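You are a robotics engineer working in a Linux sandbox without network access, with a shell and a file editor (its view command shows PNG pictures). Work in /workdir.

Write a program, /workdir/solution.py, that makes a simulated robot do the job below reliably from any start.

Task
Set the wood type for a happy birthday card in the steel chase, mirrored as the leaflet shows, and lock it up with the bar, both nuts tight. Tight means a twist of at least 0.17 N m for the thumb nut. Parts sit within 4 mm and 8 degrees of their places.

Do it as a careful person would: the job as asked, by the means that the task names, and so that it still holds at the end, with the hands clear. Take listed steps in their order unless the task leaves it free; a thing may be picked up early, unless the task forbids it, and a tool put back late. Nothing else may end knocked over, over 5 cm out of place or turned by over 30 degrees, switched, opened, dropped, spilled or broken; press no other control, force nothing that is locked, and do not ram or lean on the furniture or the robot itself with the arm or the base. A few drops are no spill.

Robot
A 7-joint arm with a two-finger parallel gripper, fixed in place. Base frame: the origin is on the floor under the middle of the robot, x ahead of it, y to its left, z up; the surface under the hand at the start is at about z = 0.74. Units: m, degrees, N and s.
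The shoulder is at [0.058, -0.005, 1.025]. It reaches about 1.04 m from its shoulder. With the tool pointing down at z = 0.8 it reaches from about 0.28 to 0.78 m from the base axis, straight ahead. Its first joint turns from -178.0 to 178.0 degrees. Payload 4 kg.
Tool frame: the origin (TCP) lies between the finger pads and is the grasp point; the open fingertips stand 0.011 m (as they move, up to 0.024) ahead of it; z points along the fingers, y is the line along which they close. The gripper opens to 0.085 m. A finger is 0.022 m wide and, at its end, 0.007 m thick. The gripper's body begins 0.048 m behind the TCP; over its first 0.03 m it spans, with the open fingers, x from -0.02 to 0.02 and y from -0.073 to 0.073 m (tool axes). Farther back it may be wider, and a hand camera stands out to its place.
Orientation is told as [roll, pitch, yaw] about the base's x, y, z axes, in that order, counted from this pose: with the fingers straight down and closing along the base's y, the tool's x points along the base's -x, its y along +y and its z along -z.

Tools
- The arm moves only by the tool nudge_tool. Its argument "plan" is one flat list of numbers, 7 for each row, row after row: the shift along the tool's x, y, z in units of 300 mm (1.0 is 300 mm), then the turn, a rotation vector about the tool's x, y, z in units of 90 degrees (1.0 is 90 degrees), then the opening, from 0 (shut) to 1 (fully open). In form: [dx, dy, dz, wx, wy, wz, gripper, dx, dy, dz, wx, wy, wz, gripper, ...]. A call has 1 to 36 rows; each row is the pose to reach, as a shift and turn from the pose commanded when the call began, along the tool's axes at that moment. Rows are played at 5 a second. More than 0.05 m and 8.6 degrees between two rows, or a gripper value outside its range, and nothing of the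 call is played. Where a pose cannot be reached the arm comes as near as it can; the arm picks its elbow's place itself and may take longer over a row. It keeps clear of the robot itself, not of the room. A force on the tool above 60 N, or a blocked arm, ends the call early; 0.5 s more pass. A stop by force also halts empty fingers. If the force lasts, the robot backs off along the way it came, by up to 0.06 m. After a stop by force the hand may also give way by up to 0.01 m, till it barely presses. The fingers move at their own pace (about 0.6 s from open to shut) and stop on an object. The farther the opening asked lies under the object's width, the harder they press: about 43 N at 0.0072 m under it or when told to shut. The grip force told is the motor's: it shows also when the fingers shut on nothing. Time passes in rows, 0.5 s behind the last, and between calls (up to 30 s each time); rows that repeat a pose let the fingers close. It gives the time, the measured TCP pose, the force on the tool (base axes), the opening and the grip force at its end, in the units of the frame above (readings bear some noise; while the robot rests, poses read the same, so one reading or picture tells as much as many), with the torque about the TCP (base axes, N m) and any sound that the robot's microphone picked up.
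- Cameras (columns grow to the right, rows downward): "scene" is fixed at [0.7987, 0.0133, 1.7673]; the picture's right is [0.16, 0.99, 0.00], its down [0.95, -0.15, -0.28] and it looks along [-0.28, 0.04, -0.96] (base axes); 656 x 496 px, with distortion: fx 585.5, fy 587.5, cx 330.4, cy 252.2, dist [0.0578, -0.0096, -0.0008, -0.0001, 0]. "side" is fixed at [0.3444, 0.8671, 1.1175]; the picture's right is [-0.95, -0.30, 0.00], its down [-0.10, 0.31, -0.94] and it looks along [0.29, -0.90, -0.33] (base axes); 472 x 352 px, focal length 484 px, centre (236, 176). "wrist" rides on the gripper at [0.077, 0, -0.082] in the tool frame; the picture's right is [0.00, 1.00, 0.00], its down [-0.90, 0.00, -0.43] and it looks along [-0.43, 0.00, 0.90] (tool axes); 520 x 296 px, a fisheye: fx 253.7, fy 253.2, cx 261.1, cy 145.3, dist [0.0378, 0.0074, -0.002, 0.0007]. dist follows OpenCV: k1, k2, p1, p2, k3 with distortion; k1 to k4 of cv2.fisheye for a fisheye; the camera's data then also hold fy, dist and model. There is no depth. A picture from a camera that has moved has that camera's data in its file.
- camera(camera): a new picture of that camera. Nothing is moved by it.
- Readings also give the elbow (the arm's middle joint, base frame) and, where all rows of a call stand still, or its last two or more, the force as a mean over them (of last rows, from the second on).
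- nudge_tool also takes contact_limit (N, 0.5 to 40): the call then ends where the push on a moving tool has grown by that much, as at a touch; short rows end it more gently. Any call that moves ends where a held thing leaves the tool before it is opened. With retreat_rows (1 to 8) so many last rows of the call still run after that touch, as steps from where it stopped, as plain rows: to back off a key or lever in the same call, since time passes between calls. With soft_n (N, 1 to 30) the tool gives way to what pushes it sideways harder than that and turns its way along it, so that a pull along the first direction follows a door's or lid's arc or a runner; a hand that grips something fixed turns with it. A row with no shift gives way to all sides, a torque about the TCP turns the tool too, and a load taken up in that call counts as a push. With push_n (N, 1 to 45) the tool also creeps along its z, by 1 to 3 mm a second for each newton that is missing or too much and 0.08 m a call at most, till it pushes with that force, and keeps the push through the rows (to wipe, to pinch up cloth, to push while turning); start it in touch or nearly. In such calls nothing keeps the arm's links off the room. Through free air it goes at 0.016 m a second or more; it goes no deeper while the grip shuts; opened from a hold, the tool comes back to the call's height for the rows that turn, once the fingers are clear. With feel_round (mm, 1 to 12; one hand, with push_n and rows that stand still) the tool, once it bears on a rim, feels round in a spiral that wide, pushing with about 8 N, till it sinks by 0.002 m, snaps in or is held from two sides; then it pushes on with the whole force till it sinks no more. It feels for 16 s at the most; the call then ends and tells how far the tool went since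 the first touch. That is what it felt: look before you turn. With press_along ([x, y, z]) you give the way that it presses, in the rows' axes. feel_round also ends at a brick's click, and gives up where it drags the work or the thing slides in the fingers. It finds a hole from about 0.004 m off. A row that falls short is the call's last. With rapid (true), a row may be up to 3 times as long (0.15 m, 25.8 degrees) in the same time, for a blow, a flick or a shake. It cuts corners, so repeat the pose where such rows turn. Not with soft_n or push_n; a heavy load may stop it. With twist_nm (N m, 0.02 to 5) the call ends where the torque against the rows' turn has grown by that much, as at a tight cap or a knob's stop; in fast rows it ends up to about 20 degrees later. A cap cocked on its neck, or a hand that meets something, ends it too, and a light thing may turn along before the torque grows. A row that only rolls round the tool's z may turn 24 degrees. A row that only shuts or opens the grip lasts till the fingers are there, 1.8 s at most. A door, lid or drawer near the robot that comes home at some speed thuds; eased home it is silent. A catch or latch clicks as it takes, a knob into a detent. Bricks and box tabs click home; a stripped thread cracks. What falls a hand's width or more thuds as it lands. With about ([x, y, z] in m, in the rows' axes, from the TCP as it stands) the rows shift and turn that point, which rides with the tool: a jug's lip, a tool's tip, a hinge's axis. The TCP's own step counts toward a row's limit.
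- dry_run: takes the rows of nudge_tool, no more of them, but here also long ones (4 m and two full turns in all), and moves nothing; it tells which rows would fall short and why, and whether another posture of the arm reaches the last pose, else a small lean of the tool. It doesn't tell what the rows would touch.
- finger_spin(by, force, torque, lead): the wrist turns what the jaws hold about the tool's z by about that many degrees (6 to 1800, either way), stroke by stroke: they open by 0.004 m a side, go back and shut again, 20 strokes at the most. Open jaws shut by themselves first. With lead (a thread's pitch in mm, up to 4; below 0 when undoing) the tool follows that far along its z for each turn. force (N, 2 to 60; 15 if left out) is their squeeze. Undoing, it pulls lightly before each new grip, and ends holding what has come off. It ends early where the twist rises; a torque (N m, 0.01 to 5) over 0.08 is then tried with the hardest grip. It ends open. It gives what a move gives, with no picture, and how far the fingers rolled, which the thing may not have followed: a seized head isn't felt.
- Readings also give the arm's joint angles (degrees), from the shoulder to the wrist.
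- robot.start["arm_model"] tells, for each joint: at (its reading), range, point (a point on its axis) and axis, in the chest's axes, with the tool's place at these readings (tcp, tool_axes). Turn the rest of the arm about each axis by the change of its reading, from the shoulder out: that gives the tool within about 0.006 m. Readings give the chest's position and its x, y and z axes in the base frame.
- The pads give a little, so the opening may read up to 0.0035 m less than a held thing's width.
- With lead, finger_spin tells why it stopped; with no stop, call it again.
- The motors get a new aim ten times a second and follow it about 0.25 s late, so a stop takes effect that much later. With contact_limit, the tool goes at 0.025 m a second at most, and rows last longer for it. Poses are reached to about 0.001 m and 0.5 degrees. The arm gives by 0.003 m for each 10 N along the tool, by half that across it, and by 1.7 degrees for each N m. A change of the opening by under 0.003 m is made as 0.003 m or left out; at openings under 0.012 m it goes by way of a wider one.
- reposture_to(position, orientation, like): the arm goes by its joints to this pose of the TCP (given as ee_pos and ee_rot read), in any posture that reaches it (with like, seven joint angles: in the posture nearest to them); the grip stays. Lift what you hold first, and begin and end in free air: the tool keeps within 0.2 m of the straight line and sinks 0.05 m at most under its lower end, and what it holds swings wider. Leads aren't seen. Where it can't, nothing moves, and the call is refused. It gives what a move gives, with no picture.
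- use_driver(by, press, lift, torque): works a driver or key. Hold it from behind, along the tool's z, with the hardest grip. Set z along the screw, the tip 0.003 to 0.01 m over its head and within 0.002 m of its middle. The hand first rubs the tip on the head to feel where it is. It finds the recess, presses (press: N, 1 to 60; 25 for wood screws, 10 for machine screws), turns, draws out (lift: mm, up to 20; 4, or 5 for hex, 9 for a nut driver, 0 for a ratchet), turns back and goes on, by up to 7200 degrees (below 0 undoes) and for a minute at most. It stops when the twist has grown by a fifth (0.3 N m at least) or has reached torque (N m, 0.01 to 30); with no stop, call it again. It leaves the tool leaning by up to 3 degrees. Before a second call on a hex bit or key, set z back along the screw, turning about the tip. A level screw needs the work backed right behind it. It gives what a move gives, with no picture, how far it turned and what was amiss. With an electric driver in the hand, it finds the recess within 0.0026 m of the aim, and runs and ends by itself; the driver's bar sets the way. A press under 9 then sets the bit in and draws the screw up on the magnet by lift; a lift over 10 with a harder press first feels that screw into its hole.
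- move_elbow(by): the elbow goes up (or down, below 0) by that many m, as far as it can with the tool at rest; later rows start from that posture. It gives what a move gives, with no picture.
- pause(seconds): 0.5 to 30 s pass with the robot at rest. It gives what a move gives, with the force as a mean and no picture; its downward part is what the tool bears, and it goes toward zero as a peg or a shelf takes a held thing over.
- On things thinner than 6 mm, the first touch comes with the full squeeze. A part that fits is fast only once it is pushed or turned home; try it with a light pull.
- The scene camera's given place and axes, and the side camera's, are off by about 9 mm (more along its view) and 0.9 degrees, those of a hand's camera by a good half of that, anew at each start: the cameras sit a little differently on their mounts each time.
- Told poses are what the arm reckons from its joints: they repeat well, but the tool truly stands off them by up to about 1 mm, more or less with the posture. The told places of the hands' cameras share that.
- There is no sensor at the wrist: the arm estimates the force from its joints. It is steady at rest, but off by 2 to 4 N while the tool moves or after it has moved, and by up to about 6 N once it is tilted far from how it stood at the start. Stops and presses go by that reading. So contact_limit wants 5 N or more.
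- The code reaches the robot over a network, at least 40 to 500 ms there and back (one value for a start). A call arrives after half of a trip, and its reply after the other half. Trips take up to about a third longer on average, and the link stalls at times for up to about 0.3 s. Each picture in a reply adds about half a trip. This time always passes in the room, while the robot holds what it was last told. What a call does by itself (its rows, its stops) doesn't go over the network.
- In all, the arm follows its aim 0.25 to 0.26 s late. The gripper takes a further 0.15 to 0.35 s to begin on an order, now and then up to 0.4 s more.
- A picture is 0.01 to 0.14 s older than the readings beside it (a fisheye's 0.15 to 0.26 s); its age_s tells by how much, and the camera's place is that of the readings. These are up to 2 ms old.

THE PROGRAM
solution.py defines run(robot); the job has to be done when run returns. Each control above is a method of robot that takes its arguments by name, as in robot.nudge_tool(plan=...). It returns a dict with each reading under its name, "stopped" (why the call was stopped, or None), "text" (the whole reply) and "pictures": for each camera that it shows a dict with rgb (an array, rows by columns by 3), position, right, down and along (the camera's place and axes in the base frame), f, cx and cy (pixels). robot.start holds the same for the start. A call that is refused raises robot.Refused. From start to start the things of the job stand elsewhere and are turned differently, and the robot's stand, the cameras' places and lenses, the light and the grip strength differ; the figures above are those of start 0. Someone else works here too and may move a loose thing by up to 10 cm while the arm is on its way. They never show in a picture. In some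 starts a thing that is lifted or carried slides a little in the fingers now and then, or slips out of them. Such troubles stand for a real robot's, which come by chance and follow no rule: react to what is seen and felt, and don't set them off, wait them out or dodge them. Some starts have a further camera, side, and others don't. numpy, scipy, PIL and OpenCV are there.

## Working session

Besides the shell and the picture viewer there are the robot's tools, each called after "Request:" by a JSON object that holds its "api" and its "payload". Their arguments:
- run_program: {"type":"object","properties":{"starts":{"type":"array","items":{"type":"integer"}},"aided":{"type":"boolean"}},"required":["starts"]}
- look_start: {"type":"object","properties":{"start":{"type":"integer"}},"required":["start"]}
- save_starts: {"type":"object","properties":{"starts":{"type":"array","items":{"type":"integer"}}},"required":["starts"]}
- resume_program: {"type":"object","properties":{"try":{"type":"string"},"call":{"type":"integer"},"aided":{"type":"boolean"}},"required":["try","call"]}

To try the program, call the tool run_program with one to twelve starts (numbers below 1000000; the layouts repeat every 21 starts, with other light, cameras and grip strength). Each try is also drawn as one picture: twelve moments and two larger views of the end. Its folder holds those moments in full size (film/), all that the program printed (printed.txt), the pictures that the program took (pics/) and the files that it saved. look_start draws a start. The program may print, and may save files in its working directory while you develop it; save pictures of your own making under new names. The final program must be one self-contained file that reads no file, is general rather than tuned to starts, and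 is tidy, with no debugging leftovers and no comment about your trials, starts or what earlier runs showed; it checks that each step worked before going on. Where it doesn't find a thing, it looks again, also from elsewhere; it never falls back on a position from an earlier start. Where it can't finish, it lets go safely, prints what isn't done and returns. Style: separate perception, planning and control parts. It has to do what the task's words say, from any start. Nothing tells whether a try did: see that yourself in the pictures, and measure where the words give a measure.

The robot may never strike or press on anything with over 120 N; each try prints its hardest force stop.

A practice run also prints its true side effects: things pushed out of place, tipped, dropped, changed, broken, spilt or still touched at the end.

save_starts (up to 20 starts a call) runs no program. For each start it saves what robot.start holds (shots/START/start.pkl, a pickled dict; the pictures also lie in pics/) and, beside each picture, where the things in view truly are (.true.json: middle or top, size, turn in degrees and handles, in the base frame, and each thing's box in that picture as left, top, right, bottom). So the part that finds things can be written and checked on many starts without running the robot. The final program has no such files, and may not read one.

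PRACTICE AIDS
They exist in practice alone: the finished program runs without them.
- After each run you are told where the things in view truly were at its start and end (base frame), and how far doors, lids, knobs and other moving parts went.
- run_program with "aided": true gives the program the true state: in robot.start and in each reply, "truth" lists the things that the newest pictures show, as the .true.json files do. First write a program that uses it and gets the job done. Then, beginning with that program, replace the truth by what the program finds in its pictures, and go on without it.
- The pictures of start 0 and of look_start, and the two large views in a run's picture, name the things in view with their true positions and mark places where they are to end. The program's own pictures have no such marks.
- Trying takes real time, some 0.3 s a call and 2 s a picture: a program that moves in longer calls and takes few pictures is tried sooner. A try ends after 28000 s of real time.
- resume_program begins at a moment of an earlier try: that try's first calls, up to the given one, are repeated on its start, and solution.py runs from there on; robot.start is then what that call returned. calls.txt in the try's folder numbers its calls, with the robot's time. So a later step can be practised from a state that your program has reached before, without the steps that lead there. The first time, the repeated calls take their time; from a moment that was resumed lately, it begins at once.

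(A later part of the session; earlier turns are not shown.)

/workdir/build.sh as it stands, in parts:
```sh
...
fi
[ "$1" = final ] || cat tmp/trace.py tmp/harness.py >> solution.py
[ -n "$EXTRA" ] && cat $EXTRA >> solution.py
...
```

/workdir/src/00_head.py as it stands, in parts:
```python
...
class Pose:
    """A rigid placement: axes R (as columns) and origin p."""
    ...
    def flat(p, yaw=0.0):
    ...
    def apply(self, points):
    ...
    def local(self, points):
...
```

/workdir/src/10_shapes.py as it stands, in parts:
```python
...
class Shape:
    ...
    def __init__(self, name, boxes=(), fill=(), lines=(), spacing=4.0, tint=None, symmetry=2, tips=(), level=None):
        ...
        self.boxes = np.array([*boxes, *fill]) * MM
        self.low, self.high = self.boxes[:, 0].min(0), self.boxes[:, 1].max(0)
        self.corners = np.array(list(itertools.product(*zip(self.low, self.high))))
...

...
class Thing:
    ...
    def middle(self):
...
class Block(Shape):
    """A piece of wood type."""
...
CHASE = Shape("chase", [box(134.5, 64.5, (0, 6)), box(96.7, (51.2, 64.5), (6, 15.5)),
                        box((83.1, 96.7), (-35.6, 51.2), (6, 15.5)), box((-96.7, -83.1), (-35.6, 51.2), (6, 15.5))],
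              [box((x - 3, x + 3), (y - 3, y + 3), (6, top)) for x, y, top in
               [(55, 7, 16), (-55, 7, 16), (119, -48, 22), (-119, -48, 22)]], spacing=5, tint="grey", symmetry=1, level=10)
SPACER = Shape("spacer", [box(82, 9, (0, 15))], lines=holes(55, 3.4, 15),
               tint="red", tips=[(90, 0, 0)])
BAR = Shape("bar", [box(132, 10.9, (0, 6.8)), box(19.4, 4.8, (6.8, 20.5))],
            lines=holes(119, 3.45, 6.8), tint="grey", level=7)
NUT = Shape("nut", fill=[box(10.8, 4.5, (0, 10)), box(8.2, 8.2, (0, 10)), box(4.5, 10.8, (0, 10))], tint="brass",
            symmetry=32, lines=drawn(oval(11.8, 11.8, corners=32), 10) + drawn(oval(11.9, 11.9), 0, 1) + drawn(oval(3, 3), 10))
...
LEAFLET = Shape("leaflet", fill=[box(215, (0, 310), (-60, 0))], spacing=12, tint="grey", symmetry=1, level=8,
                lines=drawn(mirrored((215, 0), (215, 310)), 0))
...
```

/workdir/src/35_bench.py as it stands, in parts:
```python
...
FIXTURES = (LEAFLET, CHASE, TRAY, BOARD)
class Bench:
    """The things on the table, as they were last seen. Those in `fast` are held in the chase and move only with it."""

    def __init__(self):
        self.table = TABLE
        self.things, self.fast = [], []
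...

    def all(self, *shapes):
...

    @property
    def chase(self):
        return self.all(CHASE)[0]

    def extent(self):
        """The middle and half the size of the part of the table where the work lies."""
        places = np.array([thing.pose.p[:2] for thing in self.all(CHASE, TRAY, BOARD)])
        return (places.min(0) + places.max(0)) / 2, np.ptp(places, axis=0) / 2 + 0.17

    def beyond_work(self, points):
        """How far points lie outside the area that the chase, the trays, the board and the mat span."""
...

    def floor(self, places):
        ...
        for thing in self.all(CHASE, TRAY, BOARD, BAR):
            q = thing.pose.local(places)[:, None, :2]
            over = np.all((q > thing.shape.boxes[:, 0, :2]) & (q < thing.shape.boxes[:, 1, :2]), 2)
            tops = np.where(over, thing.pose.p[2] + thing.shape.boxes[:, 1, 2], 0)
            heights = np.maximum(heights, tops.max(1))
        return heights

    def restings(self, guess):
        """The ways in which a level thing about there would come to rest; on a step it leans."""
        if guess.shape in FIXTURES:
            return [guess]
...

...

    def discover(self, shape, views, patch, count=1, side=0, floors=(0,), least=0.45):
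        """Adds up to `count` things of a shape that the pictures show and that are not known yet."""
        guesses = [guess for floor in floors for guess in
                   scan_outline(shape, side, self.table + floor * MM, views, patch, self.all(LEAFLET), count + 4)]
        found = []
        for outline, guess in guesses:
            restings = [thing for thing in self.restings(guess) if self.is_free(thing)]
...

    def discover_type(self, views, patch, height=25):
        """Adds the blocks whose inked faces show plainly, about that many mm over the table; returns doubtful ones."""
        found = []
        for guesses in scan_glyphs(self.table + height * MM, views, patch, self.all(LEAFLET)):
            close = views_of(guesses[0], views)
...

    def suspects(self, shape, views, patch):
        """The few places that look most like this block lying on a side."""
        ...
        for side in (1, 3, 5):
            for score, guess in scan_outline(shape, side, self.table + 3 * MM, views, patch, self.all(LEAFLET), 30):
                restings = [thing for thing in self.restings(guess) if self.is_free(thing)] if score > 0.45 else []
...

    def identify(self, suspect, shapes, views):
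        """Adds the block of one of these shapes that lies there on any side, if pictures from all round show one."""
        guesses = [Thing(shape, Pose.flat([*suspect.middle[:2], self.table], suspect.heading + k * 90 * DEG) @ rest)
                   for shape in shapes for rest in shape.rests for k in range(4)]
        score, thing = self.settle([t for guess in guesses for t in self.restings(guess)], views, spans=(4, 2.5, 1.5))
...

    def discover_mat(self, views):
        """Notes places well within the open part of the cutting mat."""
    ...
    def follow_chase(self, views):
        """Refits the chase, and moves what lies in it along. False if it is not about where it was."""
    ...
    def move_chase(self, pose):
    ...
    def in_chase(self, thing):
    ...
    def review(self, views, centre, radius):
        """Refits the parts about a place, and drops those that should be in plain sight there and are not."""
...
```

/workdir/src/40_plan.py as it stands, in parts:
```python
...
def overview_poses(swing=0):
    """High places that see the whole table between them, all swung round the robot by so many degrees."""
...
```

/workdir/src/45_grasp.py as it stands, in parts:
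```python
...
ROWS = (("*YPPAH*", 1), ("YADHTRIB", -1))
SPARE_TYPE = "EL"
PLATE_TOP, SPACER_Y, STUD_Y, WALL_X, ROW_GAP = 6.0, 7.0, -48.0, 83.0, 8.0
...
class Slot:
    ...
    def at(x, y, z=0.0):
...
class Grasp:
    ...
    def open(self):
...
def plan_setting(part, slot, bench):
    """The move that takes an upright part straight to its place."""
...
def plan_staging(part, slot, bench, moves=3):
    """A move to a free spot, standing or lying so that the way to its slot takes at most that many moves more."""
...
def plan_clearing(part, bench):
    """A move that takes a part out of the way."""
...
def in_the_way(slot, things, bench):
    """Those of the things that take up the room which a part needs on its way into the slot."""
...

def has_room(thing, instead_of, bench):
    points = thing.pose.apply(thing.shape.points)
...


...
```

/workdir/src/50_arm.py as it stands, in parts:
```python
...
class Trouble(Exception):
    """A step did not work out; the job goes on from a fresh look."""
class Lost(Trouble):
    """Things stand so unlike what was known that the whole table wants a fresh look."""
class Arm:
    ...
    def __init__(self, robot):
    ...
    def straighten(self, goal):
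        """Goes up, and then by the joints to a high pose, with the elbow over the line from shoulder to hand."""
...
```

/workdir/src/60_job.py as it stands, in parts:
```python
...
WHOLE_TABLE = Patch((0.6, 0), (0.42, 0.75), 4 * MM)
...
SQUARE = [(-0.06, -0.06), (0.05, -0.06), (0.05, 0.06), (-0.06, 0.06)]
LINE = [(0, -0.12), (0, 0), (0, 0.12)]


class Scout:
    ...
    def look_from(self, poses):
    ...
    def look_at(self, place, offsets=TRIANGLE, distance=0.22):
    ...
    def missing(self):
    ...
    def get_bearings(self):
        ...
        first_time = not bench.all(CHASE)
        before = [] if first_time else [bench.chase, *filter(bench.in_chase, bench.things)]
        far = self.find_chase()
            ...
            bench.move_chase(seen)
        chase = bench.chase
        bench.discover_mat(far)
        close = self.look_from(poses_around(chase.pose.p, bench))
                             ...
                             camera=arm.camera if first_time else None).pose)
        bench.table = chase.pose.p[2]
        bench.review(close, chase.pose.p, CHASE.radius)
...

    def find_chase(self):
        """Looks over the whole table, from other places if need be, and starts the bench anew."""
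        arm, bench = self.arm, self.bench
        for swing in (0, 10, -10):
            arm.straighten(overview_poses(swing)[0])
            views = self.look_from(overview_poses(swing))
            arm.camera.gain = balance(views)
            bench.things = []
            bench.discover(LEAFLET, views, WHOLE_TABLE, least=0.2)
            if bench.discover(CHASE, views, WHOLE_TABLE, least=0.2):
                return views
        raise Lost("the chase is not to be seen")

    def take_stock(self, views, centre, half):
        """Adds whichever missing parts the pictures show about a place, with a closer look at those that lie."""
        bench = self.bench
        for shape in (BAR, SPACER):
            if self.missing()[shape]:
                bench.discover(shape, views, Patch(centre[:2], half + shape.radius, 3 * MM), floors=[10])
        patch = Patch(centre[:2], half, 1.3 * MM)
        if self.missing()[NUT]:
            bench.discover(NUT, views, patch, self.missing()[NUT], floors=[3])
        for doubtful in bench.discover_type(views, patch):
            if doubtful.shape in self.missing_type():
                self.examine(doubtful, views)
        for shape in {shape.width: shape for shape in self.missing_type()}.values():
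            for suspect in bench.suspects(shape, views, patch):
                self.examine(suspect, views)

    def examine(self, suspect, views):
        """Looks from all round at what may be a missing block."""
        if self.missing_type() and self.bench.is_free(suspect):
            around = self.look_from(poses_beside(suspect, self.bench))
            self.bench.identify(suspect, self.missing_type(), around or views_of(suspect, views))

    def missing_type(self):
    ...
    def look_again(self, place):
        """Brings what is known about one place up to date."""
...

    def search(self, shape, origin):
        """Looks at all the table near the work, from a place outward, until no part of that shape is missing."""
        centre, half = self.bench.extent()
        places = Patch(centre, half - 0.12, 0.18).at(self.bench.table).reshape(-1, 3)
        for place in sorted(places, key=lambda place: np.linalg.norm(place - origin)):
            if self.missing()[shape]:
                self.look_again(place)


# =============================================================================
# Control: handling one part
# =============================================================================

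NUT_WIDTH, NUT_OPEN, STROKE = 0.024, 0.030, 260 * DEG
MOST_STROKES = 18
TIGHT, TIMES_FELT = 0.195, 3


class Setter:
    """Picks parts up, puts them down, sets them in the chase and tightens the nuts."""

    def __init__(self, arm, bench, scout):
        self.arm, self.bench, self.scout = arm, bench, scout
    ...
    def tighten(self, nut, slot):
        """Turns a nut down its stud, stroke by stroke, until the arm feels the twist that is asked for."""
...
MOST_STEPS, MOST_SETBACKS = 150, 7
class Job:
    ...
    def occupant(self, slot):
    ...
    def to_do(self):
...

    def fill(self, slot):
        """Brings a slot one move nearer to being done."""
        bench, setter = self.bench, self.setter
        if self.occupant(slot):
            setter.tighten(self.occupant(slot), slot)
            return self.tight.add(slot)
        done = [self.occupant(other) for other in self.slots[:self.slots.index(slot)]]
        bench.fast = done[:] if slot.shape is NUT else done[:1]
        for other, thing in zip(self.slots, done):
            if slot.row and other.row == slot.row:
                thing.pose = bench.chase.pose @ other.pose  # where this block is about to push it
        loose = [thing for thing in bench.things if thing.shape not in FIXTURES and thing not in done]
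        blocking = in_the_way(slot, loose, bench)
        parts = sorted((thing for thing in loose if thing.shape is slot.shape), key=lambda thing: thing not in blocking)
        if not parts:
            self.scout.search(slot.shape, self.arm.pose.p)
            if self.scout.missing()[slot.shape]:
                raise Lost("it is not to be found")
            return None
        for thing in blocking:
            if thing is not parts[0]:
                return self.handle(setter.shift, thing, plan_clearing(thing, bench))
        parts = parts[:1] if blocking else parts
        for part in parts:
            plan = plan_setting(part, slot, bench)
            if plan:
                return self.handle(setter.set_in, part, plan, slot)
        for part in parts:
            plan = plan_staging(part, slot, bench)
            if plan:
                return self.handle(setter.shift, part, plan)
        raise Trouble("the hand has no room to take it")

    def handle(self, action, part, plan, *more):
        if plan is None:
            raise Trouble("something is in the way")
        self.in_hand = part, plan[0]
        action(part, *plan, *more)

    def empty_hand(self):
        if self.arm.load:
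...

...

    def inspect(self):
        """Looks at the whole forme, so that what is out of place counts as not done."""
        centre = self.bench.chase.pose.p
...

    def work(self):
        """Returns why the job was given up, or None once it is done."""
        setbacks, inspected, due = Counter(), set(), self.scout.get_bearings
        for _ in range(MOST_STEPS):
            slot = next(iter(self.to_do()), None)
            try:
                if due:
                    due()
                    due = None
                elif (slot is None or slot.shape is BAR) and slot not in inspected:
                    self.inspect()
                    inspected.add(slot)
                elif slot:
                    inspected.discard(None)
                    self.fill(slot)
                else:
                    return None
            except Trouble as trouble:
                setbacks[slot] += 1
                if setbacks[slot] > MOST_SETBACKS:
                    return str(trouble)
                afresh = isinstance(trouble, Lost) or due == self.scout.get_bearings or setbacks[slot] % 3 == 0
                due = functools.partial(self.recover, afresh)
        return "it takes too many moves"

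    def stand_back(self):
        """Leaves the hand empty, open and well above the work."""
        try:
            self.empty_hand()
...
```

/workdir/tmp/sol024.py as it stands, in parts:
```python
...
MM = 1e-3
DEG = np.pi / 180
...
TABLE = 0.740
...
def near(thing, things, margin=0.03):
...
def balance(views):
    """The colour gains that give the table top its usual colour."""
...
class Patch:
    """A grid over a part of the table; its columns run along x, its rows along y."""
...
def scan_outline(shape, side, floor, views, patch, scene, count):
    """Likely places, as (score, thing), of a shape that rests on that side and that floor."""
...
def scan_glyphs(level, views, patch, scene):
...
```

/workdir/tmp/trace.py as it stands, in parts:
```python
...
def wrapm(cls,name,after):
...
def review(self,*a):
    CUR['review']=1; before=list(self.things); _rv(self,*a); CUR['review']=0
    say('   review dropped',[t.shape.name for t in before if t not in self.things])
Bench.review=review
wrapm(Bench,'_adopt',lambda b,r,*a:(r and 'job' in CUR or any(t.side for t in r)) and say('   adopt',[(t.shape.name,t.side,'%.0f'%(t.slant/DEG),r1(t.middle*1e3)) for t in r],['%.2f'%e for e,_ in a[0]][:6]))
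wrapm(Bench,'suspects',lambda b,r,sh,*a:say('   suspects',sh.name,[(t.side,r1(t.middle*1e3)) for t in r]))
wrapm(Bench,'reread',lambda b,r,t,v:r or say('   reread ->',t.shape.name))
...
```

```bash
cd /workdir && python - <<'E'
def sub(p,a,b):
    s=open(p).read(); assert a in s,(p,a); open(p,'w').write(s.replace(a,b,1))
def between(p,a,b,new):
    s=open(p).read(); i=s.index(a); j=s.index(b,i) if b else len(s); open(p,'w').write(s[:i]+new+s[j:])
G='src/45_grasp.py'; J='src/60_job.py'; B='src/35_bench.py'; P='src/40_plan.py'; A='src/50_arm.py'
sub('src/10_shapes.py','''    @property
    def side(self):''','''    @property
    def foot(self):
        """The height of its lowest corner."""
        return self.pose.apply(self.shape.corners)[:, 2].min()

    @property
    def side(self):''')
sub(B,'''    def __init__(self):
        self.table = TABLE''','''    def __init__(self, table=TABLE):
        self.table = table''')
sub(B,'''            q = thing.pose.local(places)[:, None, :2]
            over = np.all((q > thing.shape.boxes[:, 0, :2]) & (q < thing.shape.boxes[:, 1, :2]), 2)
            tops = np.where(over, thing.pose.p[2] + thing.shape.boxes[:, 1, 2], 0)
            heights = np.maximum(heights, tops.max(1))''','''            q, (low, high) = thing.pose.local(places)[:, None, :2], thing.shape.broad.transpose(1, 0, 2)
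            over = np.all((q > low[:, :2]) & (q < high[:, :2]), 2)
            heights = np.maximum(heights, np.where(over, thing.pose.p[2] + high[:, 2], 0).max(1))''')
sub('src/10_shapes.py','''        self.low, self.high =''','''        self.broad = self.boxes[:len(boxes)]
        self.low, self.high =''')
sub(B,'''        """The ways in which a level thing about there would come to rest; on a step it leans."""
        if guess.shape in FIXTURES:''','''        """The ways in which a level thing about there would come to rest; on a step it leans, on the type it stays."""
        if guess.shape in FIXTURES or guess.foot > self.table + 0.02:''')
sub(B,'''    def discover(self, shape, views, patch, count=1, side=0, floors=(0,), least=0.45):
        """Adds up to `count` things of a shape that the pictures show and that are not known yet."""
        guesses = [guess for floor in floors for guess in
                   scan_outline(shape, side, self.table + floor * MM, views, patch, self.all(LEAFLET), count + 4)]
        found = []
        for outline, guess in guesses:''','''    def discover(self, shape, views, patch, count=1, floor=0.0, least=0.45):
        """Adds up to `count` new things of a shape that the pictures show about that high over the table."""
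        found = []
        for outline, guess in scan_outline(shape, 0, self.table + floor, views, patch, self.all(LEAFLET), count + 4):''')
sub(B,'''    def discover_type(self, views, patch, height=25):
        """Adds the blocks whose inked faces show plainly, about that many mm over the table; returns doubtful ones."""
        found = []
        for guesses in scan_glyphs(self.table + height * MM,''','''    def discover_type(self, views, patch, floor):
        """Adds the blocks whose inked faces show plainly, and returns the doubtful ones."""
        found = []
        for guesses in scan_glyphs(self.table + floor + Block.RELIEF * MM,''')
sub(B,'def suspects(self, shape, views, patch):','def suspects(self, shape, views, patch, floor):')
sub(B,'self.table + 3 * MM, views','self.table + floor, views')
sub(B,'''        guesses = [Thing(shape, Pose.flat([*suspect.middle[:2], self.table], suspect.heading + k * 90 * DEG) @ rest)
''','''        guesses = [Thing(shape, Pose.flat([*suspect.middle[:2], suspect.foot], suspect.heading + k * 90 * DEG) @ rest)
''')
between(J,'        before = [] if first_time','        chase = bench.chase\n','''        found, far = self.find_chase()
        chase = (found if first_time else bench).chase
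        bench.things = [chase, *found.all(LEAFLET), *filter(bench.in_chase, bench.things)]
        bench.move_chase(found.chase.pose)
''')
sub(J,'''        chase = bench.chase
        bench.discover_mat(far)''','''        bench.discover_mat(far)''')
sub(J,'''        bench.table = chase.pose.p[2]''','''        bench.table = chase.pose.p[2]''')
between(J,'    def find_chase','    def examine','''    def find_chase(self):
        """Looks over the whole table, from other places if need be. Returns a bench with the chase, and the views."""
        for swing in (0, 10, -10):
            self.arm.straighten(overview_poses(swing)[0])
            views = self.look_from(overview_poses(swing))
            self.arm.camera.gain = balance(views)
            found = Bench(self.bench.table)
            found.discover(LEAFLET, views, WHOLE_TABLE, least=0.2)
            if found.discover(CHASE, views, WHOLE_TABLE, least=0.2):
                return found, views
        raise Lost("the chase is not to be seen")

    def take_stock(self, views, centre, half):
        """Adds whichever missing parts the pictures show about a place, also where they have fallen on the type."""
        bench, patch = self.bench, Patch(centre[:2], half, 1.3 * MM)
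        for floor in (LOW, ON_TYPE):
            for shape in (BAR, SPACER):
                if self.missing()[shape]:
                    wider = Patch(centre[:2], half + shape.radius, 3 * MM)
                    bench.discover(shape, views, wider, floor=max(floor, ON_BOARD))
            if self.missing()[NUT]:
                bench.discover(NUT, views, patch, self.missing()[NUT], floor)
            if floor == LOW or self.missing_type():
                self.take_stock_of_type(views, patch, floor)

    def take_stock_of_type(self, views, patch, floor):
        for doubtful in self.bench.discover_type(views, patch, floor):
            if doubtful.shape in self.missing_type():
                self.examine(doubtful, views)
        for shape in {shape.width: shape for shape in self.missing_type()}.values():
            for suspect in self.bench.suspects(shape, views, patch, floor):
                self.examine(suspect, views)

''')
sub(J,'''LINE = [(0, -0.12), (0, 0), (0, 0.12)]
''','''LINE = [(0, -0.12), (0, 0), (0, 0.12)]
LOW, ON_BOARD, ON_TYPE = 3 * MM, 10 * MM, 29 * MM
''')
between(J,'    def fill(self','    def empty_hand','''    def fill(self, slot):
        """Brings a slot one move nearer to being done."""
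        bench, setter = self.bench, self.setter
        earlier = self.slots[:self.slots.index(slot)]
        done = [self.occupant(other) for other in earlier]
        bench.fast = done if slot.shape is NUT else done[:1]
        if self.occupant(slot):
            setter.tighten(self.occupant(slot), slot)
            return self.tight.add(slot)
        for other, thing in zip(earlier, done):
            if slot.row and other.row == slot.row:
                thing.pose = bench.chase.pose @ other.pose  # where this block is about to push it
        loose = [thing for thing in bench.things if thing.shape not in FIXTURES and thing not in done]
        blocking, seated = in_the_way(slot, loose, bench), [self.occupant(other) for other in self.slots]
        parts = [thing for thing in loose if thing.shape is slot.shape and (thing in blocking or thing not in seated)]
        parts = [thing for thing in parts if thing in blocking][:1] or parts
        for thing in blocking:
            if thing not in parts:
                return self.make_room([thing, *neighbours(thing, loose, bench)])
        if not parts:
            return self.scout.search(slot.shape, self.arm.pose.p)
        for part in parts:
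            plan = plan_setting(part, slot, bench)
            if plan:
                return self.handle(setter.set_in, part, plan, slot)
        for part in parts:
            plan = plan_staging(part, slot, bench)
            if plan:
                return self.handle(setter.shift, part, plan)
        return self.make_room(neighbours(parts[0], loose, bench))

    def make_room(self, things):
        """Takes the first of these things that can be gripped out of the way."""
        for thing in things:
            plan = plan_clearing(thing, self.bench)
            if plan:
                return self.handle(self.setter.shift, thing, plan)
        raise Trouble("the hand has no room")

    def handle(self, action, part, plan, *more):
        self.in_hand = part, plan[0]
        action(part, *plan, *more)

''')
between(J,'    def search(self','\n\n# ====','''    def search(self, shape, origin):
        """Looks at all the table near the work, from a place outward, until one more part of that shape is known."""
        (centre, half), known = self.bench.extent(), len(self.bench.all(shape))
        places = Patch(centre, half - 0.12, 0.18).at(self.bench.table).reshape(-1, 3)
        places = places[self.bench.beyond_work(places) < 0.15]
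        for place in [origin, *sorted(places, key=lambda place: np.linalg.norm(place - origin))]:
            self.look_again(place)
            if len(self.bench.all(shape)) > known:
                return
        raise Lost("it is not to be found")

    def inspect(self):
        """Looks at the whole forme, so that what is out of place there is known to be."""
        bench = self.bench
        views = self.look_at(bench.chase.pose.p, LINE)
        if not bench.follow_chase(views):
            raise Lost("the chase has moved")
        known = len(bench.things)
        bench.review(views, bench.chase.pose.p, CHASE.radius)
        if len(bench.things) < known:
            self.look_again(bench.chase.pose.p)
''')
between(J,'    def inspect(self):\n        """Looks at the whole forme, so that what is out of place counts','    def stand_back','''    def work(self):
        """Returns why the job was given up, or None once it is done."""
        setbacks, inspected, due = Counter(), False, self.scout.get_bearings
        for _ in range(MOST_STEPS):
            slot = next(iter(self.to_do()), None)
            try:
                if slot is None or len(self.tight) == 2:
                    self.bench.fast = []
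                    self.scout.inspect()
                    return "it does not look right" if self.to_do() else None
                if due:
                    due()
                    due = None
                elif slot.shape is BAR and not inspected:
                    self.scout.inspect()
                    inspected = True
                else:
                    inspected = False
                    self.fill(slot)
            except Trouble as trouble:
                setbacks[slot] += 1
                if setbacks[slot] > MOST_SETBACKS:
                    return str(trouble)
                afresh = isinstance(trouble, Lost) or due == self.scout.get_bearings or setbacks[slot] % 3 == 0
                due = functools.partial(self.recover, afresh)
        return "it takes too many moves"

''')
sub(J,'''                if slot is None or len(self.tight) == 2:
                    self.bench.fast = []
                    self.scout.inspect()
                    return "it does not look right" if self.to_do() else None
                if due:
                    due()
                    due = None
''','''                if due:
                    due()
                    due = None
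                elif self.slots[-1] in self.tight:
                    self.bench.fast = []
                    self.scout.inspect()
                    return "it does not look right" if self.to_do() else None
''')
sub(G,'''def has_room(''','''def neighbours(thing, things, bench):
    """Those of the things that may hem it in, nearest first. The spare type is left alone."""
    close = near(thing, things, 0.17 if bench.in_chase(thing) else 0.02)
    return sorted((other for other in close if other.shape.name not in SPARE_TYPE
                   and bench.in_chase(other) == bench.in_chase(thing)),
                  key=lambda other: np.linalg.norm(other.middle - thing.middle))


def has_room(''')
sub(G,'SPARE_TYPE = "EL"','SPARE_TYPE = ("E", "L")')
s=open('tmp/trace.py').read()
s=s.replace("wrapm(Bench,'suspects',lambda b,r,sh,*a:say(","wrapm(Bench,'suspects',lambda b,r,sh,*a:r and say(")
s=s.replace("    say('   review dropped',","    if len(before)>len(self.things): say('   review dropped',")
s+='''
wrapm(Arm,'feel_way_down',lambda a,r:say('   #%d felt way down'%ncall(a),inslot(a.pose@a.load.pose),a.reply['text'][-200:].replace('\\n',' | ')))
_pr=Bench.identify
def identify(self,sus,shapes,views):
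    r=_pr(self,sus,shapes,views); say('   examined',sus.shape.name,r1(sus.middle*1e3),len(views),'->',[(t.shape.name,t.side) for t in r]); return r
Bench.identify=identify
'''
open('tmp/trace.py','w').write(s)
E
sed -n '/def get_bearings/,/def find_chase/p' src/60_job.py; grep -n '^==' runs/024_start23/trace.txt | tail -5; ./build.sh resume 024_start23 412
```

```text
    def get_bearings(self):
        """Finds everything afresh. Only what was set in the chase is looked for where it was."""
        arm, bench = self.arm, self.bench
        first_time = not bench.all(CHASE)
        found, far = self.find_chase()
        chase = (found if first_time else bench).chase
        bench.things = [chase, *found.all(LEAFLET), *filter(bench.in_chase, bench.things)]
        bench.move_chase(found.chase.pose)
        bench.discover_mat(far)
        close = self.look_from(poses_around(chase.pose.p, bench))
        bench.move_chase(fit(chase, far + close, bench.things, (9, 9, 3, 0.3, 0.3, 5), (12, 8, 5, 3, 2, 1.5),
                             camera=arm.camera if first_time else None).pose)
        bench.table = chase.pose.p[2]
        bench.review(close, chase.pose.p, CHASE.radius)
        for shape, count in [(TRAY, 2), (BOARD, 1)]:
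            bench.discover(shape, far, WHOLE_TABLE, count, least=0.2)
        for thing in sorted(bench.all(TRAY, BOARD), key=lambda thing: thing.pose.p[1]):
            close += self.look_from(poses_over(thing.pose.p, LINE if thing.shape is BOARD else SQUARE, 0.25, bench))
            bench.confirm(thing, close)
        self.take_stock(close, *bench.extent())

    def find_chase(self):
156:== #303 t528 the left nut
164:== #315 t549 the left nut
188:== #412 t725 the right nut
220:== #453 t788 the right nut
228:== #465 t811 the right nut
```

```bash
cd /workdir; ls; wc -l src/*.py; cat build.sh
```

```text
__pycache__
build.sh
explore_lib.py
pics
runs
shots
solution.py
src
start0
tmp
   88 src/00_head.py
  207 src/10_shapes.py
   28 src/15_hand.py
  133 src/20_view.py
  189 src/30_find.py
  247 src/35_bench.py
  177 src/40_plan.py
  225 src/45_grasp.py
  101 src/50_arm.py
  461 src/60_job.py
 1856 total
#!/bin/sh
cd /workdir; cat src/*.py > solution.py
if [ "$1" = resume ]; then python - "$2" "$3" >> solution.py <<'P'
import sys,pickle,base64
s=pickle.load(open(f'/workdir/runs/{sys.argv[1]}/states.pkl','rb'))[int(sys.argv[2])]
print('\nRESUME=%r\nCALL0=%s'%(base64.b64encode(pickle.dumps(s)),sys.argv[2]))
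P
fi
[ "$1" = final ] || cat tmp/trace.py tmp/harness.py >> solution.py
[ -n "$EXTRA" ] && cat $EXTRA >> solution.py
python -m py_compile solution.py
```

```bash
cd /workdir; cat src/00_head.py src/10_shapes.py src/15_hand.py
```

```text
"""Sets a HAPPY BIRTHDAY forme in the steel chase and locks it up."""
import functools
import itertools
from collections import Counter
from dataclasses import dataclass

import cv2
import numpy as np
from scipy import ndimage
from scipy.optimize import linprog
from scipy.spatial import ConvexHull
from scipy.spatial.transform import Rotation

MM = 1e-3
DEG = np.pi / 180
UP = np.array([0.0, 0.0, 1.0])
TABLE = 0.740


# =============================================================================
# Geometry
# =============================================================================

def wrap(angle):
    return (angle + np.pi) % (2 * np.pi) - np.pi


def turn(rotvec):
    return cv2.Rodrigues(np.asarray(rotvec, float))[0]


def unit(v):
    return v / (np.linalg.norm(v, axis=-1, keepdims=True) + 1e-12)


class Pose:
    """A rigid placement: axes R (as columns) and origin p."""

    def __init__(self, p=(0, 0, 0), R=np.eye(3)):
        self.p, self.R = np.array(p, float), np.array(R, float)

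    @staticmethod
    def flat(p, yaw=0.0):
        return Pose(p, turn(yaw * UP))

    def __matmul__(self, other):
        return Pose(self.apply(other.p), self.R @ other.R)

    def inv(self):
        return Pose(-self.R.T @ self.p, self.R.T)

    def apply(self, points):
        return np.asarray(points, float) @ self.R.T + self.p

    def local(self, points):
        return (np.asarray(points, float) - self.p) @ self.R

    def shifted(self, by):
        return Pose(self.p + by, self.R)

    def moved(self, step):
        """Shifted by step[:3] and turned about its own origin by step[3:], in the outer axes."""
        return Pose(self.p + step[:3], turn(step[3:]) @ self.R)

    def step_to(self, other):
        return np.r_[other.p - self.p, Rotation.from_matrix(other.R @ self.R.T).as_rotvec()]

    @property
    def yaw(self):
        return np.arctan2(self.R[1, 0], self.R[0, 0])

    @property
    def tilt(self):
        return np.arccos(np.clip(abs(self.R[2, 2]), 0, 1))


FINGERS_DOWN = np.diag([-1.0, 1.0, -1.0])


def hand_pose(p, yaw, lean=(0, 0, 0)):
    """Fingers down, turned by yaw and then leaned by a level rotation vector."""
    return Pose(p, turn(lean) @ turn(yaw * UP) @ FINGERS_DOWN)


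def yaw_and_lean(hand):
    axis = np.cross(UP, -hand.R[:, 2])
    lean = unit(axis) * np.arctan2(np.linalg.norm(axis), -hand.R[2, 2])
    return Pose(R=turn(-lean) @ hand.R @ FINGERS_DOWN).yaw, lean


# =============================================================================
# The things of the job (sizes in mm, origin in the middle of the foot)
# =============================================================================

def box(x, y, z):
    """Lower and upper corner from three ranges; a single number is a range about zero."""
    return np.array([(-r, r) if np.isscalar(r) else r for r in (x, y, z)], float).T


def oval(a, b, x=0.0, y=0.0, corners=20):
    t = np.arange(corners) * 2 * np.pi / corners
    return np.c_[x + a * np.cos(t), y + b * np.sin(t)]


def box_distance(points, boxes):
    """Signed distance of each point from the nearest box."""
    out = np.maximum(boxes[:, 0] - points[:, None], points[:, None] - boxes[:, 1])
    return (np.linalg.norm(np.maximum(out, 0), axis=2) + np.minimum(out.max(2), 0)).min(1)


def drawn(outline, height, side=0):
    """Edges round an outline at that height. With side +1 or -1 they show only from without or within."""
    corners = np.c_[outline, np.full(len(outline), height)]
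    following = np.roll(corners, -1, 0)
    sense = side * np.sign(np.cross(corners, following)[:, 2].sum())
    return [(a, b, sense * np.cross(unit(b - a), UP)) for a, b in zip(corners, following)]


class Shape:
    """A rigid body: its solid boxes, and points along the edges that show in a picture.

    `boxes` are solid and show their edges, `fill` is only solid, and `lines` only show, from above.
    `symmetry` counts the turns about z that leave its outline alike. It rests upright or turned by one
    of `tips` (rotation vectors in degrees), and is sought by its outline at `level`, or else at its top.
    """

    def __init__(self, name, boxes=(), fill=(), lines=(), spacing=4.0, tint=None, symmetry=2, tips=(), level=None):
        self.name, self.tint, self.symmetry = name, tint, symmetry
        self.boxes = np.array([*boxes, *fill]) * MM
        self.broad = self.boxes[:len(boxes)]
        self.low, self.high = self.boxes[:, 0].min(0), self.boxes[:, 1].max(0)
        self.corners = np.array(list(itertools.product(*zip(self.low, self.high))))
        self.middle = (self.low + self.high) / 2
        self.radius = np.linalg.norm(self.high - self.middle)
        edges = [edge for corners in boxes for edge in self._box_edges(corners, np.array(boxes), spacing)]
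        self.box_edge_count = len(edges)
        edges += [(point, unit(b - a), side) for a, b, side in lines for point in self._along(a, b, spacing)]
        points, self.tangents, self.sides = np.reshape(edges, (-1, 3, 3)).transpose(1, 0, 2)
        self.points = points * MM
        self.rests, self.levels = [], []
        for R in [turn(np.multiply(tip, DEG)) for tip in [(0, 0, 0), *tips]]:
            turned = self.corners @ R.T
            self.rests.append(Pose(-np.r_[(R @ self.middle)[:2], turned[:, 2].min()], R))
            self.levels.append(level * MM if level else np.ptp(turned[:, 2]))

    @staticmethod
    def _along(a, b, spacing):
        count = max(1, round(np.linalg.norm(b - a) / spacing))
        return a + (b - a) * ((np.arange(count) + 0.5) / count)[:, None]

    def _box_edges(self, corners, boxes, spacing):
        """The edges of one box, without those that lie flush in a face of the whole body."""
        for axis in range(3):
            tangent, u, v = np.roll(np.eye(3), -axis, 0)
            for a, b in itertools.product(corners, corners):
                start = a * u + b * v
                points = self._along(start + corners[0] * tangent, start + corners[1] * tangent, spacing)
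                solid = sum(box_distance(points + 0.2 * (i * u + j * v), boxes) < 0 for i in (-1, 1) for j in (-1, 1))
                yield from ((point, tangent, np.zeros(3)) for point in points[solid % 2 == 1])


@dataclass(eq=False)
class Thing:
    shape: Shape
    pose: Pose

    @property
    def middle(self):
        return self.pose.apply(self.shape.middle)

    @property
    def foot(self):
        """The height of its lowest corner."""
        return self.pose.apply(self.shape.corners)[:, 2].min()

    @property
    def side(self):
        """Which of its shape's rests it is nearest to."""
        return int(np.argmax([rest.R[2] @ self.pose.R[2] for rest in self.shape.rests]))

    @property
    def slant(self):
        """How far it leans from that rest."""
        return np.arccos(np.clip(self.shape.rests[self.side].R[2] @ self.pose.R[2], -1, 1))

    @property
    def heading(self):
        """How far it is turned about the upright from that rest."""
        return (self.pose @ self.shape.rests[self.side].inv()).yaw

    def distance(self, points):
        return box_distance(self.pose.local(points), self.shape.boxes)

    def hides(self, points, eye):
        """Which of the points it hides from the eye."""
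        start = self.pose.local(points)[:, None]
        way = self.pose.local(eye) - start + 1e-9
        a = (self.shape.boxes[:, 0] + 0.1 * MM - start) / way
        b = (self.shape.boxes[:, 1] - 0.1 * MM - start) / way
        enter, leave = np.minimum(a, b).max(2), np.maximum(a, b).min(2)
        return np.any((leave > np.maximum(enter, 0)) & (enter < 1), 1)

    def edges_toward(self, eye):
        """Its edge points and their directions, as far as it does not hide them itself."""
        shape, count = self.shape, self.shape.box_edge_count
        points, sight = self.pose.apply(shape.points), self.pose.local(eye) - shape.points
        seen = ((sight * shape.sides).sum(1) >= 0) & (sight[:, 2] > 0)
        seen[:count] = ~self.hides(points[:count], eye)
        return points[seen], shape.tangents[seen] @ self.pose.R.T


def rounded(*corners):
    """An outline from corners (x, y), or (x, y, radius) where they are round."""
    points = []
    for i, (x, y, *radius) in enumerate(corners):
        corner = np.array([x, y], float)
        if radius:
            a, b = (unit(corners[k % len(corners)][:2] - corner) * radius[0] for k in (i - 1, i + 1))
            points += [corner + a * (1 - np.sin(t)) + b * (1 - np.cos(t)) for t in np.linspace(0, np.pi / 2, 5)]
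        else:
            points.append(corner)
    return np.array(points)


def mirrored(*half):
    return rounded(*half, *[(-x, y) for x, y in half[::-1] if x])


def glyph_outlines(w=9.3, h=15.5, s=4.8):
    """The raised faces as seen from above, so in mirror writing: half width, half height, stroke."""
    return {
        "H": [mirrored((w - s, s / 2), (w - s, h), (w, h), (w, -h), (w - s, -h), (w - s, -s / 2))],
        "A": [mirrored((3.5, h), (w, -h), (4.4, -h), (3.3, -9.5)), mirrored((0, 7.3), (2.4, -5.3))],
        "Y": [mirrored((0, 4.5), (4.5, h), (w, h), (s / 2, -1.7), (s / 2, -h))],
        "T": [mirrored((w, h), (w, h - s), (s / 2, h - s), (s / 2, -h))],
        "I": [mirrored((2.8, h), (2.8, -h))],
        "L": [rounded((w, h), (w, -h), (-w, -h), (-w, s - h), (w - s, s - h), (w - s, h))],
        "E": [rounded((w, h), (w, -h), (-w, -h), (-w, s - h), (w - s, s - h), (w - s, -s / 2), (-6.4, -s / 2),
                      (-6.4, s / 2), (w - s, s / 2), (w - s, h - s), (-w, h - s), (-w, h))],
        "D": [rounded((w, h), (w, -h), (-w, -h, 8), (-w, h, 8)),
              rounded((w - s, h - s), (w - s, s - h), (s - w, s - h, 3.2), (s - w, h - s, 3.2))],
        "P": [rounded((w, h), (w, -h), (w - s, -h), (w - s, -4), (-w, -4, 8), (-w, h, 8)),
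              rounded((w - s, h - s), (w - s, 0.8), (s - w, 0.8, 3.2), (s - w, h - s, 3.2))],
        "R": [rounded((w, h), (w, -h), (w - s, -h), (w - s, -2.7), (0, -2.7), (-4.3, -h), (-w, -h), (-4.7, -1.9),
                      (-8, 0.6), (-w, 5), (-w, h, 8)),
              rounded((w - s, h - s), (w - s, 2.1), (s - w, 2.1, 3.2), (s - w, h - s, 3.2))],
        "B": [rounded((w, h), (w, -h), (-w, -h, 7), (-w, -3.5), (-8.4, -0.5), (-6.3, 1.6), (-7.8, 3.8), (-8.2, 6),
                      (-8.2, h, 7)),
              rounded((w - s, h - s), (w - s, 3.4), (-3.4, 3.4, 2.5), (-3.4, h - s, 2.5)),
              rounded((w - s, -1.4), (w - s, s - h), (s - w, s - h, 2.5), (s - w, -1.4, 2.5))],
        "*": [oval(3, 3, corners=8)]
             + [oval(4.1, 2.4, 8, corners=10) @ turn(k * 45 * DEG * UP)[:2, :2] for k in range(8)],
    }


class Block(Shape):
    """A piece of wood type."""

    LENGTH, BODY, RELIEF, HEIGHT = 34.0, 20.3, 22.0, 23.3

    def __init__(self, name, outlines):
        self.width = {"I": 13.0, "*": 28.0}.get(name, 21.5)
        self.outlines, self.reversible = outlines, name in "HI*"
        relief = box(*np.vstack(outlines).max(0), (self.BODY, self.HEIGHT))
        silhouette = []
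        for i, outline in enumerate(outlines):
            inked = -1 if i and name != "*" else 1
            silhouette += drawn(outline, self.BODY, inked) + drawn(outline, self.HEIGHT, -inked)
        super().__init__(name, [box(self.width / 2, self.LENGTH / 2, (0, self.BODY))], [relief], silhouette,
                         spacing=2.5, tint="wood",
                         tips=[(0, 90, 0), (0, -90, 0), (90, 0, 0), (-90, 0, 0), (0, 180, 0)])


def holes(x, radius, height):
    return drawn(oval(radius, radius, x, corners=12), height) + drawn(oval(radius, radius, -x, corners=12), height)


BLOCKS = {name: Block(name, outlines) for name, outlines in glyph_outlines().items()}
CHASE = Shape("chase", [box(134.5, 64.5, (0, 6)), box(96.7, (51.2, 64.5), (6, 15.5)),
                        box((83.1, 96.7), (-35.6, 51.2), (6, 15.5)), box((-96.7, -83.1), (-35.6, 51.2), (6, 15.5))],
              [box((x - 3, x + 3), (y - 3, y + 3), (6, top)) for x, y, top in
               [(55, 7, 16), (-55, 7, 16), (119, -48, 22), (-119, -48, 22)]], spacing=5, tint="grey", symmetry=1, level=10)
SPACER = Shape("spacer", [box(82, 9, (0, 15))], lines=holes(55, 3.4, 15),
               tint="red", tips=[(90, 0, 0)])
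BAR = Shape("bar", [box(132, 10.9, (0, 6.8)), box(19.4, 4.8, (6.8, 20.5))],
            lines=holes(119, 3.45, 6.8), tint="grey", level=7)
NUT = Shape("nut", fill=[box(10.8, 4.5, (0, 10)), box(8.2, 8.2, (0, 10)), box(4.5, 10.8, (0, 10))], tint="brass",
            symmetry=32, lines=drawn(oval(11.8, 11.8, corners=32), 10) + drawn(oval(11.9, 11.9), 0, 1) + drawn(oval(3, 3), 10))
TRAY = Shape("tray", [box(92.4, 99.8, (0, 5)), box(92.4, (95.2, 99.8), (5, 11)), box(92.4, (-99.8, -95.2), (5, 11)),
                      box((87.8, 92.4), 95.2, (5, 11)), box((-92.4, -87.8), 95.2, (5, 11))], spacing=10, tint="wood")
BOARD = Shape("board", [box(135, 47.3, (0, 6)), box((30, 40), 47.3, (6, 14)), box((-40, -30), 47.3, (6, 14))],
              spacing=8, tint="wood", level=8)
LEAFLET = Shape("leaflet", fill=[box(215, (0, 310), (-60, 0))], spacing=12, tint="grey", symmetry=1, level=8,
                lines=drawn(mirrored((215, 0), (215, 310)), 0))
LEAFLET.rests = [Pose([0, 0, 8 * MM], turn([60 * DEG, 0, 0]))]


# =============================================================================
# The hand and the arm
# =============================================================================

MAX_OPENING = 0.085
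PAD_HALF_WIDTH = 0.011
CAMERA_IN_HAND = Pose([0.077, 0, -0.08165], turn([0, -25.48 * DEG, 0]) @ turn(90 * DEG * UP))


def fingertip(opening):
    """How far the fingertips stand ahead of the TCP."""
    return np.sqrt(0.0567 ** 2 - (opening / 2 - 0.0055) ** 2) - 0.032


def finger_boxes(opening):
    """Pads, their backing and the links of both fingers, in mm."""
    gap, tip = opening / 2 / MM, fingertip(opening) / MM
    one = [box(11, (gap, gap + 7), (tip - 38, tip)),
           box(11, (gap + 7, gap + 13), (tip - 38, tip - 8)),
           box(14, (gap + 2, gap + 22), (tip - 50, tip - 28)),
           box(20, (max(gap - 14, 0), gap + 31), (-60, tip - 44))]
    return one + [np.sort(corners * [1, -1, 1], 0) for corners in one]


PALM_BOXES = [box(20, 73, (-78, -48)), box(38, 64, (-145, -78))]
WRIST_BOXES = [box((38, 100), 22, (-125, -70)), box(55, 55, (-350, -145))]
```

```bash
cd /workdir; cat src/20_view.py
```

```text
# =============================================================================
# Perception: the hand's camera
# =============================================================================

class Camera:
    """What all pictures share: how the camera truly sits on its mount, and its colour balance."""

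    def __init__(self):
        self.mount = Pose()
        self.gain = np.ones(3, np.float32)


class View:
    """One picture of the hand's fisheye camera, with the things that ride on the hand."""

    def __init__(self, picture, hand, camera, riders=()):
        self.camera, self.riders, self.hand = camera, list(riders), hand
        self.rgb = picture["rgb"].astype(np.float32)
        self.focal = np.array([picture["f"], picture["fy"]])
        self.centre = np.array([picture["cx"], picture["cy"]])
        self.bend = np.r_[picture["dist"][::-1], 1]
        u, _, vt = np.linalg.svd(np.stack([picture[axis] for axis in ("right", "down", "along")], 1))
        self.told = Pose(hand.p + u @ vt @ CAMERA_IN_HAND.R.T @ CAMERA_IN_HAND.p, u @ vt)

    @property
    def eye(self):
        return self.told @ self.camera.mount

    def project(self, points):
        q = self.eye.local(points)
        off_axis = np.hypot(q[..., 0], q[..., 1]) + 1e-12
        angle = np.minimum(np.arctan2(off_axis, q[..., 2]), 1.6)
        return q[..., :2] * (angle * np.polyval(self.bend, angle ** 2) / off_axis)[..., None] * self.focal + self.centre

    def sample(self, pixels):
        """Balanced colours at an array of pixel places."""
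        grid = pixels.reshape(len(pixels), -1, 2).astype(np.float32)
        colours = cv2.remap(self.rgb, grid, None, cv2.INTER_CUBIC, borderMode=cv2.BORDER_REPLICATE)
        return colours.reshape(*pixels.shape[:-1], 3) * self.camera.gain

    def shows(self, points, things=()):
        """Which points are in the picture, and hidden neither by the hand nor by the things."""
        pixels = self.project(points)
        seen = np.all((pixels > 4) & (pixels < np.array(self.rgb.shape[1::-1]) - 5), 1)
        for thing in [*self.riders, *things]:
            seen[seen] = ~thing.hides(points[seen], self.eye.p)
        return seen

    def find_edges(self, points, tangents, span):
        """The strongest edge within `span` pixels across each edge point: normal, offset, contrast."""
        pixels = self.project(points)
        along = unit(self.project(points + 0.1 * MM * tangents) - pixels)
        across = along[:, ::-1] * [-1, 1]
        steps = np.arange(-span - 1, span + 1.01, 0.5)
        strips = self.sample(pixels[:, None, None] + np.array([-1, 0, 1])[:, None, None] * along[:, None, None]
                             + steps[:, None] * across[:, None, None])
        slope = np.linalg.norm((strips[:, :, 2:] - strips[:, :, :-2]).mean(1), axis=2)
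        skew = np.linalg.norm(strips[:, 2, 2:-2] - strips[:, 0, 2:-2], axis=2) / 2
        before, here, after, steps = slope[:, :-2], slope[:, 1:-1], slope[:, 2:], steps[2:-2]
        contrast = np.where((here >= before) & (here >= after), np.maximum(here - skew, 0), 0)
        best = np.arange(len(points)), np.argmax(np.sqrt(contrast) * (1 - 0.5 * (steps / span) ** 2), 1)
        curve = np.minimum(before[best] - 2 * here[best] + after[best], -1e-6)
        return across, steps[best[1]] + np.clip((before[best] - after[best]) / (4 * curve), -0.5, 0.5), contrast[best]


# =============================================================================
# Perception: fitting a shape's edges to pictures
# =============================================================================

def near(thing, things, margin=0.03):
    return [other for other in things if other is not thing
            and np.linalg.norm(other.middle - thing.middle) < other.shape.radius + thing.shape.radius + margin]


def match_edges(thing, view, scene, span):
    """For the thing's visible edge points: where they are, the offset of the picture's edge in pixels,
    how that offset changes as the point moves, and how clear the edge is (0 to 1)."""
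    points, tangents = thing.edges_toward(view.eye.p)
    seen = view.shows(points, scene)
    points, tangents = points[seen], tangents[seen]
    if not len(points):
        return points, np.zeros(0), points, np.zeros(0)
    across, offset, contrast = view.find_edges(points, tangents, span)
    pixels = view.project(points + np.r_[np.zeros((1, 3)), 0.1 * MM * np.eye(3)][:, None])
    gradient = ((pixels[1:] - pixels[0]) * across).sum(2).T / (0.1 * MM)
    return points, offset, gradient, contrast ** 2 / (contrast ** 2 + 10 ** 2)


def robust_solve(J, offset, weight, stiffness, drift, scale):
    """The step that best explains the offsets, outliers aside, against a spring back along `drift`."""
    step = np.zeros(J.shape[1])
    for width in scale * np.array([4, 3, 2, 1.5, 1, 1, 1]):
        w = weight / (1 + ((offset - J @ step) / width) ** 2) / 0.7 ** 2
        step = np.linalg.solve((J.T * w) @ J + stiffness, (J.T * w) @ offset - stiffness @ drift)
    return step


def fit(thing, views, scene, spread, spans=(5, 3, 2, 1.5), axes=np.eye(3), camera=None):
    """The thing moved so that its edges lie on those in the pictures.

    `spread` tells how far it may be from where it is given: shifts (mm) and turns (degrees) along `axes`.
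    Each picture may be off by a little. With `camera`, its seat on the mount is fitted too.
    """
    scene, start = near(thing, scene), thing.pose
    frame, units = np.kron(np.eye(2), axes), np.repeat([MM, DEG], 3)
    stiffness = np.eye(12 + 3 * len(views)) / (0.15 * MM) ** 2
    stiffness[:6, :6] = frame @ np.diag((units * spread) ** -2) @ frame.T
    stiffness[6:12, 6:12] = np.diag((units * np.repeat([5, 1], 3)) ** -2)
    for span in spans:
        rows = []
        for i, view in enumerate(views):
            points, offset, gradient, clarity = match_edges(thing, view, scene, span)
            J = np.zeros((len(points), len(stiffness)))
            J[:, :6] = np.c_[gradient, np.cross(points - thing.pose.p, gradient)]
            J[:, 12 + 3 * i:15 + 3 * i] = gradient
            if camera:
                J[:, 6:12] = -np.c_[gradient @ view.told.R, np.cross(points - view.eye.p, gradient) @ view.told.R]
            rows.append((J, offset, clarity))
        drift = np.r_[start.step_to(thing.pose), np.zeros(len(stiffness) - 6)]
        step = robust_solve(*map(np.concatenate, zip(*rows)), stiffness, drift, max(0.35, span / 5))
        thing = Thing(thing.shape, thing.pose.moved(step[:6]))
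        if camera:
            camera.mount = camera.mount.moved(step[6:12])
    return thing


def support(thing, views, scene):
    """The share of the thing's visible edges that the pictures bear out; low if little of it is in sight."""
    matches = [match_edges(thing, view, near(thing, scene), 2) for view in views]
    hits = np.concatenate([clarity * np.exp(-(offset / 1.2) ** 4) for _, offset, _, clarity in matches])
    return hits.sum() / max(len(hits), 0.1 * len(thing.shape.points))
```

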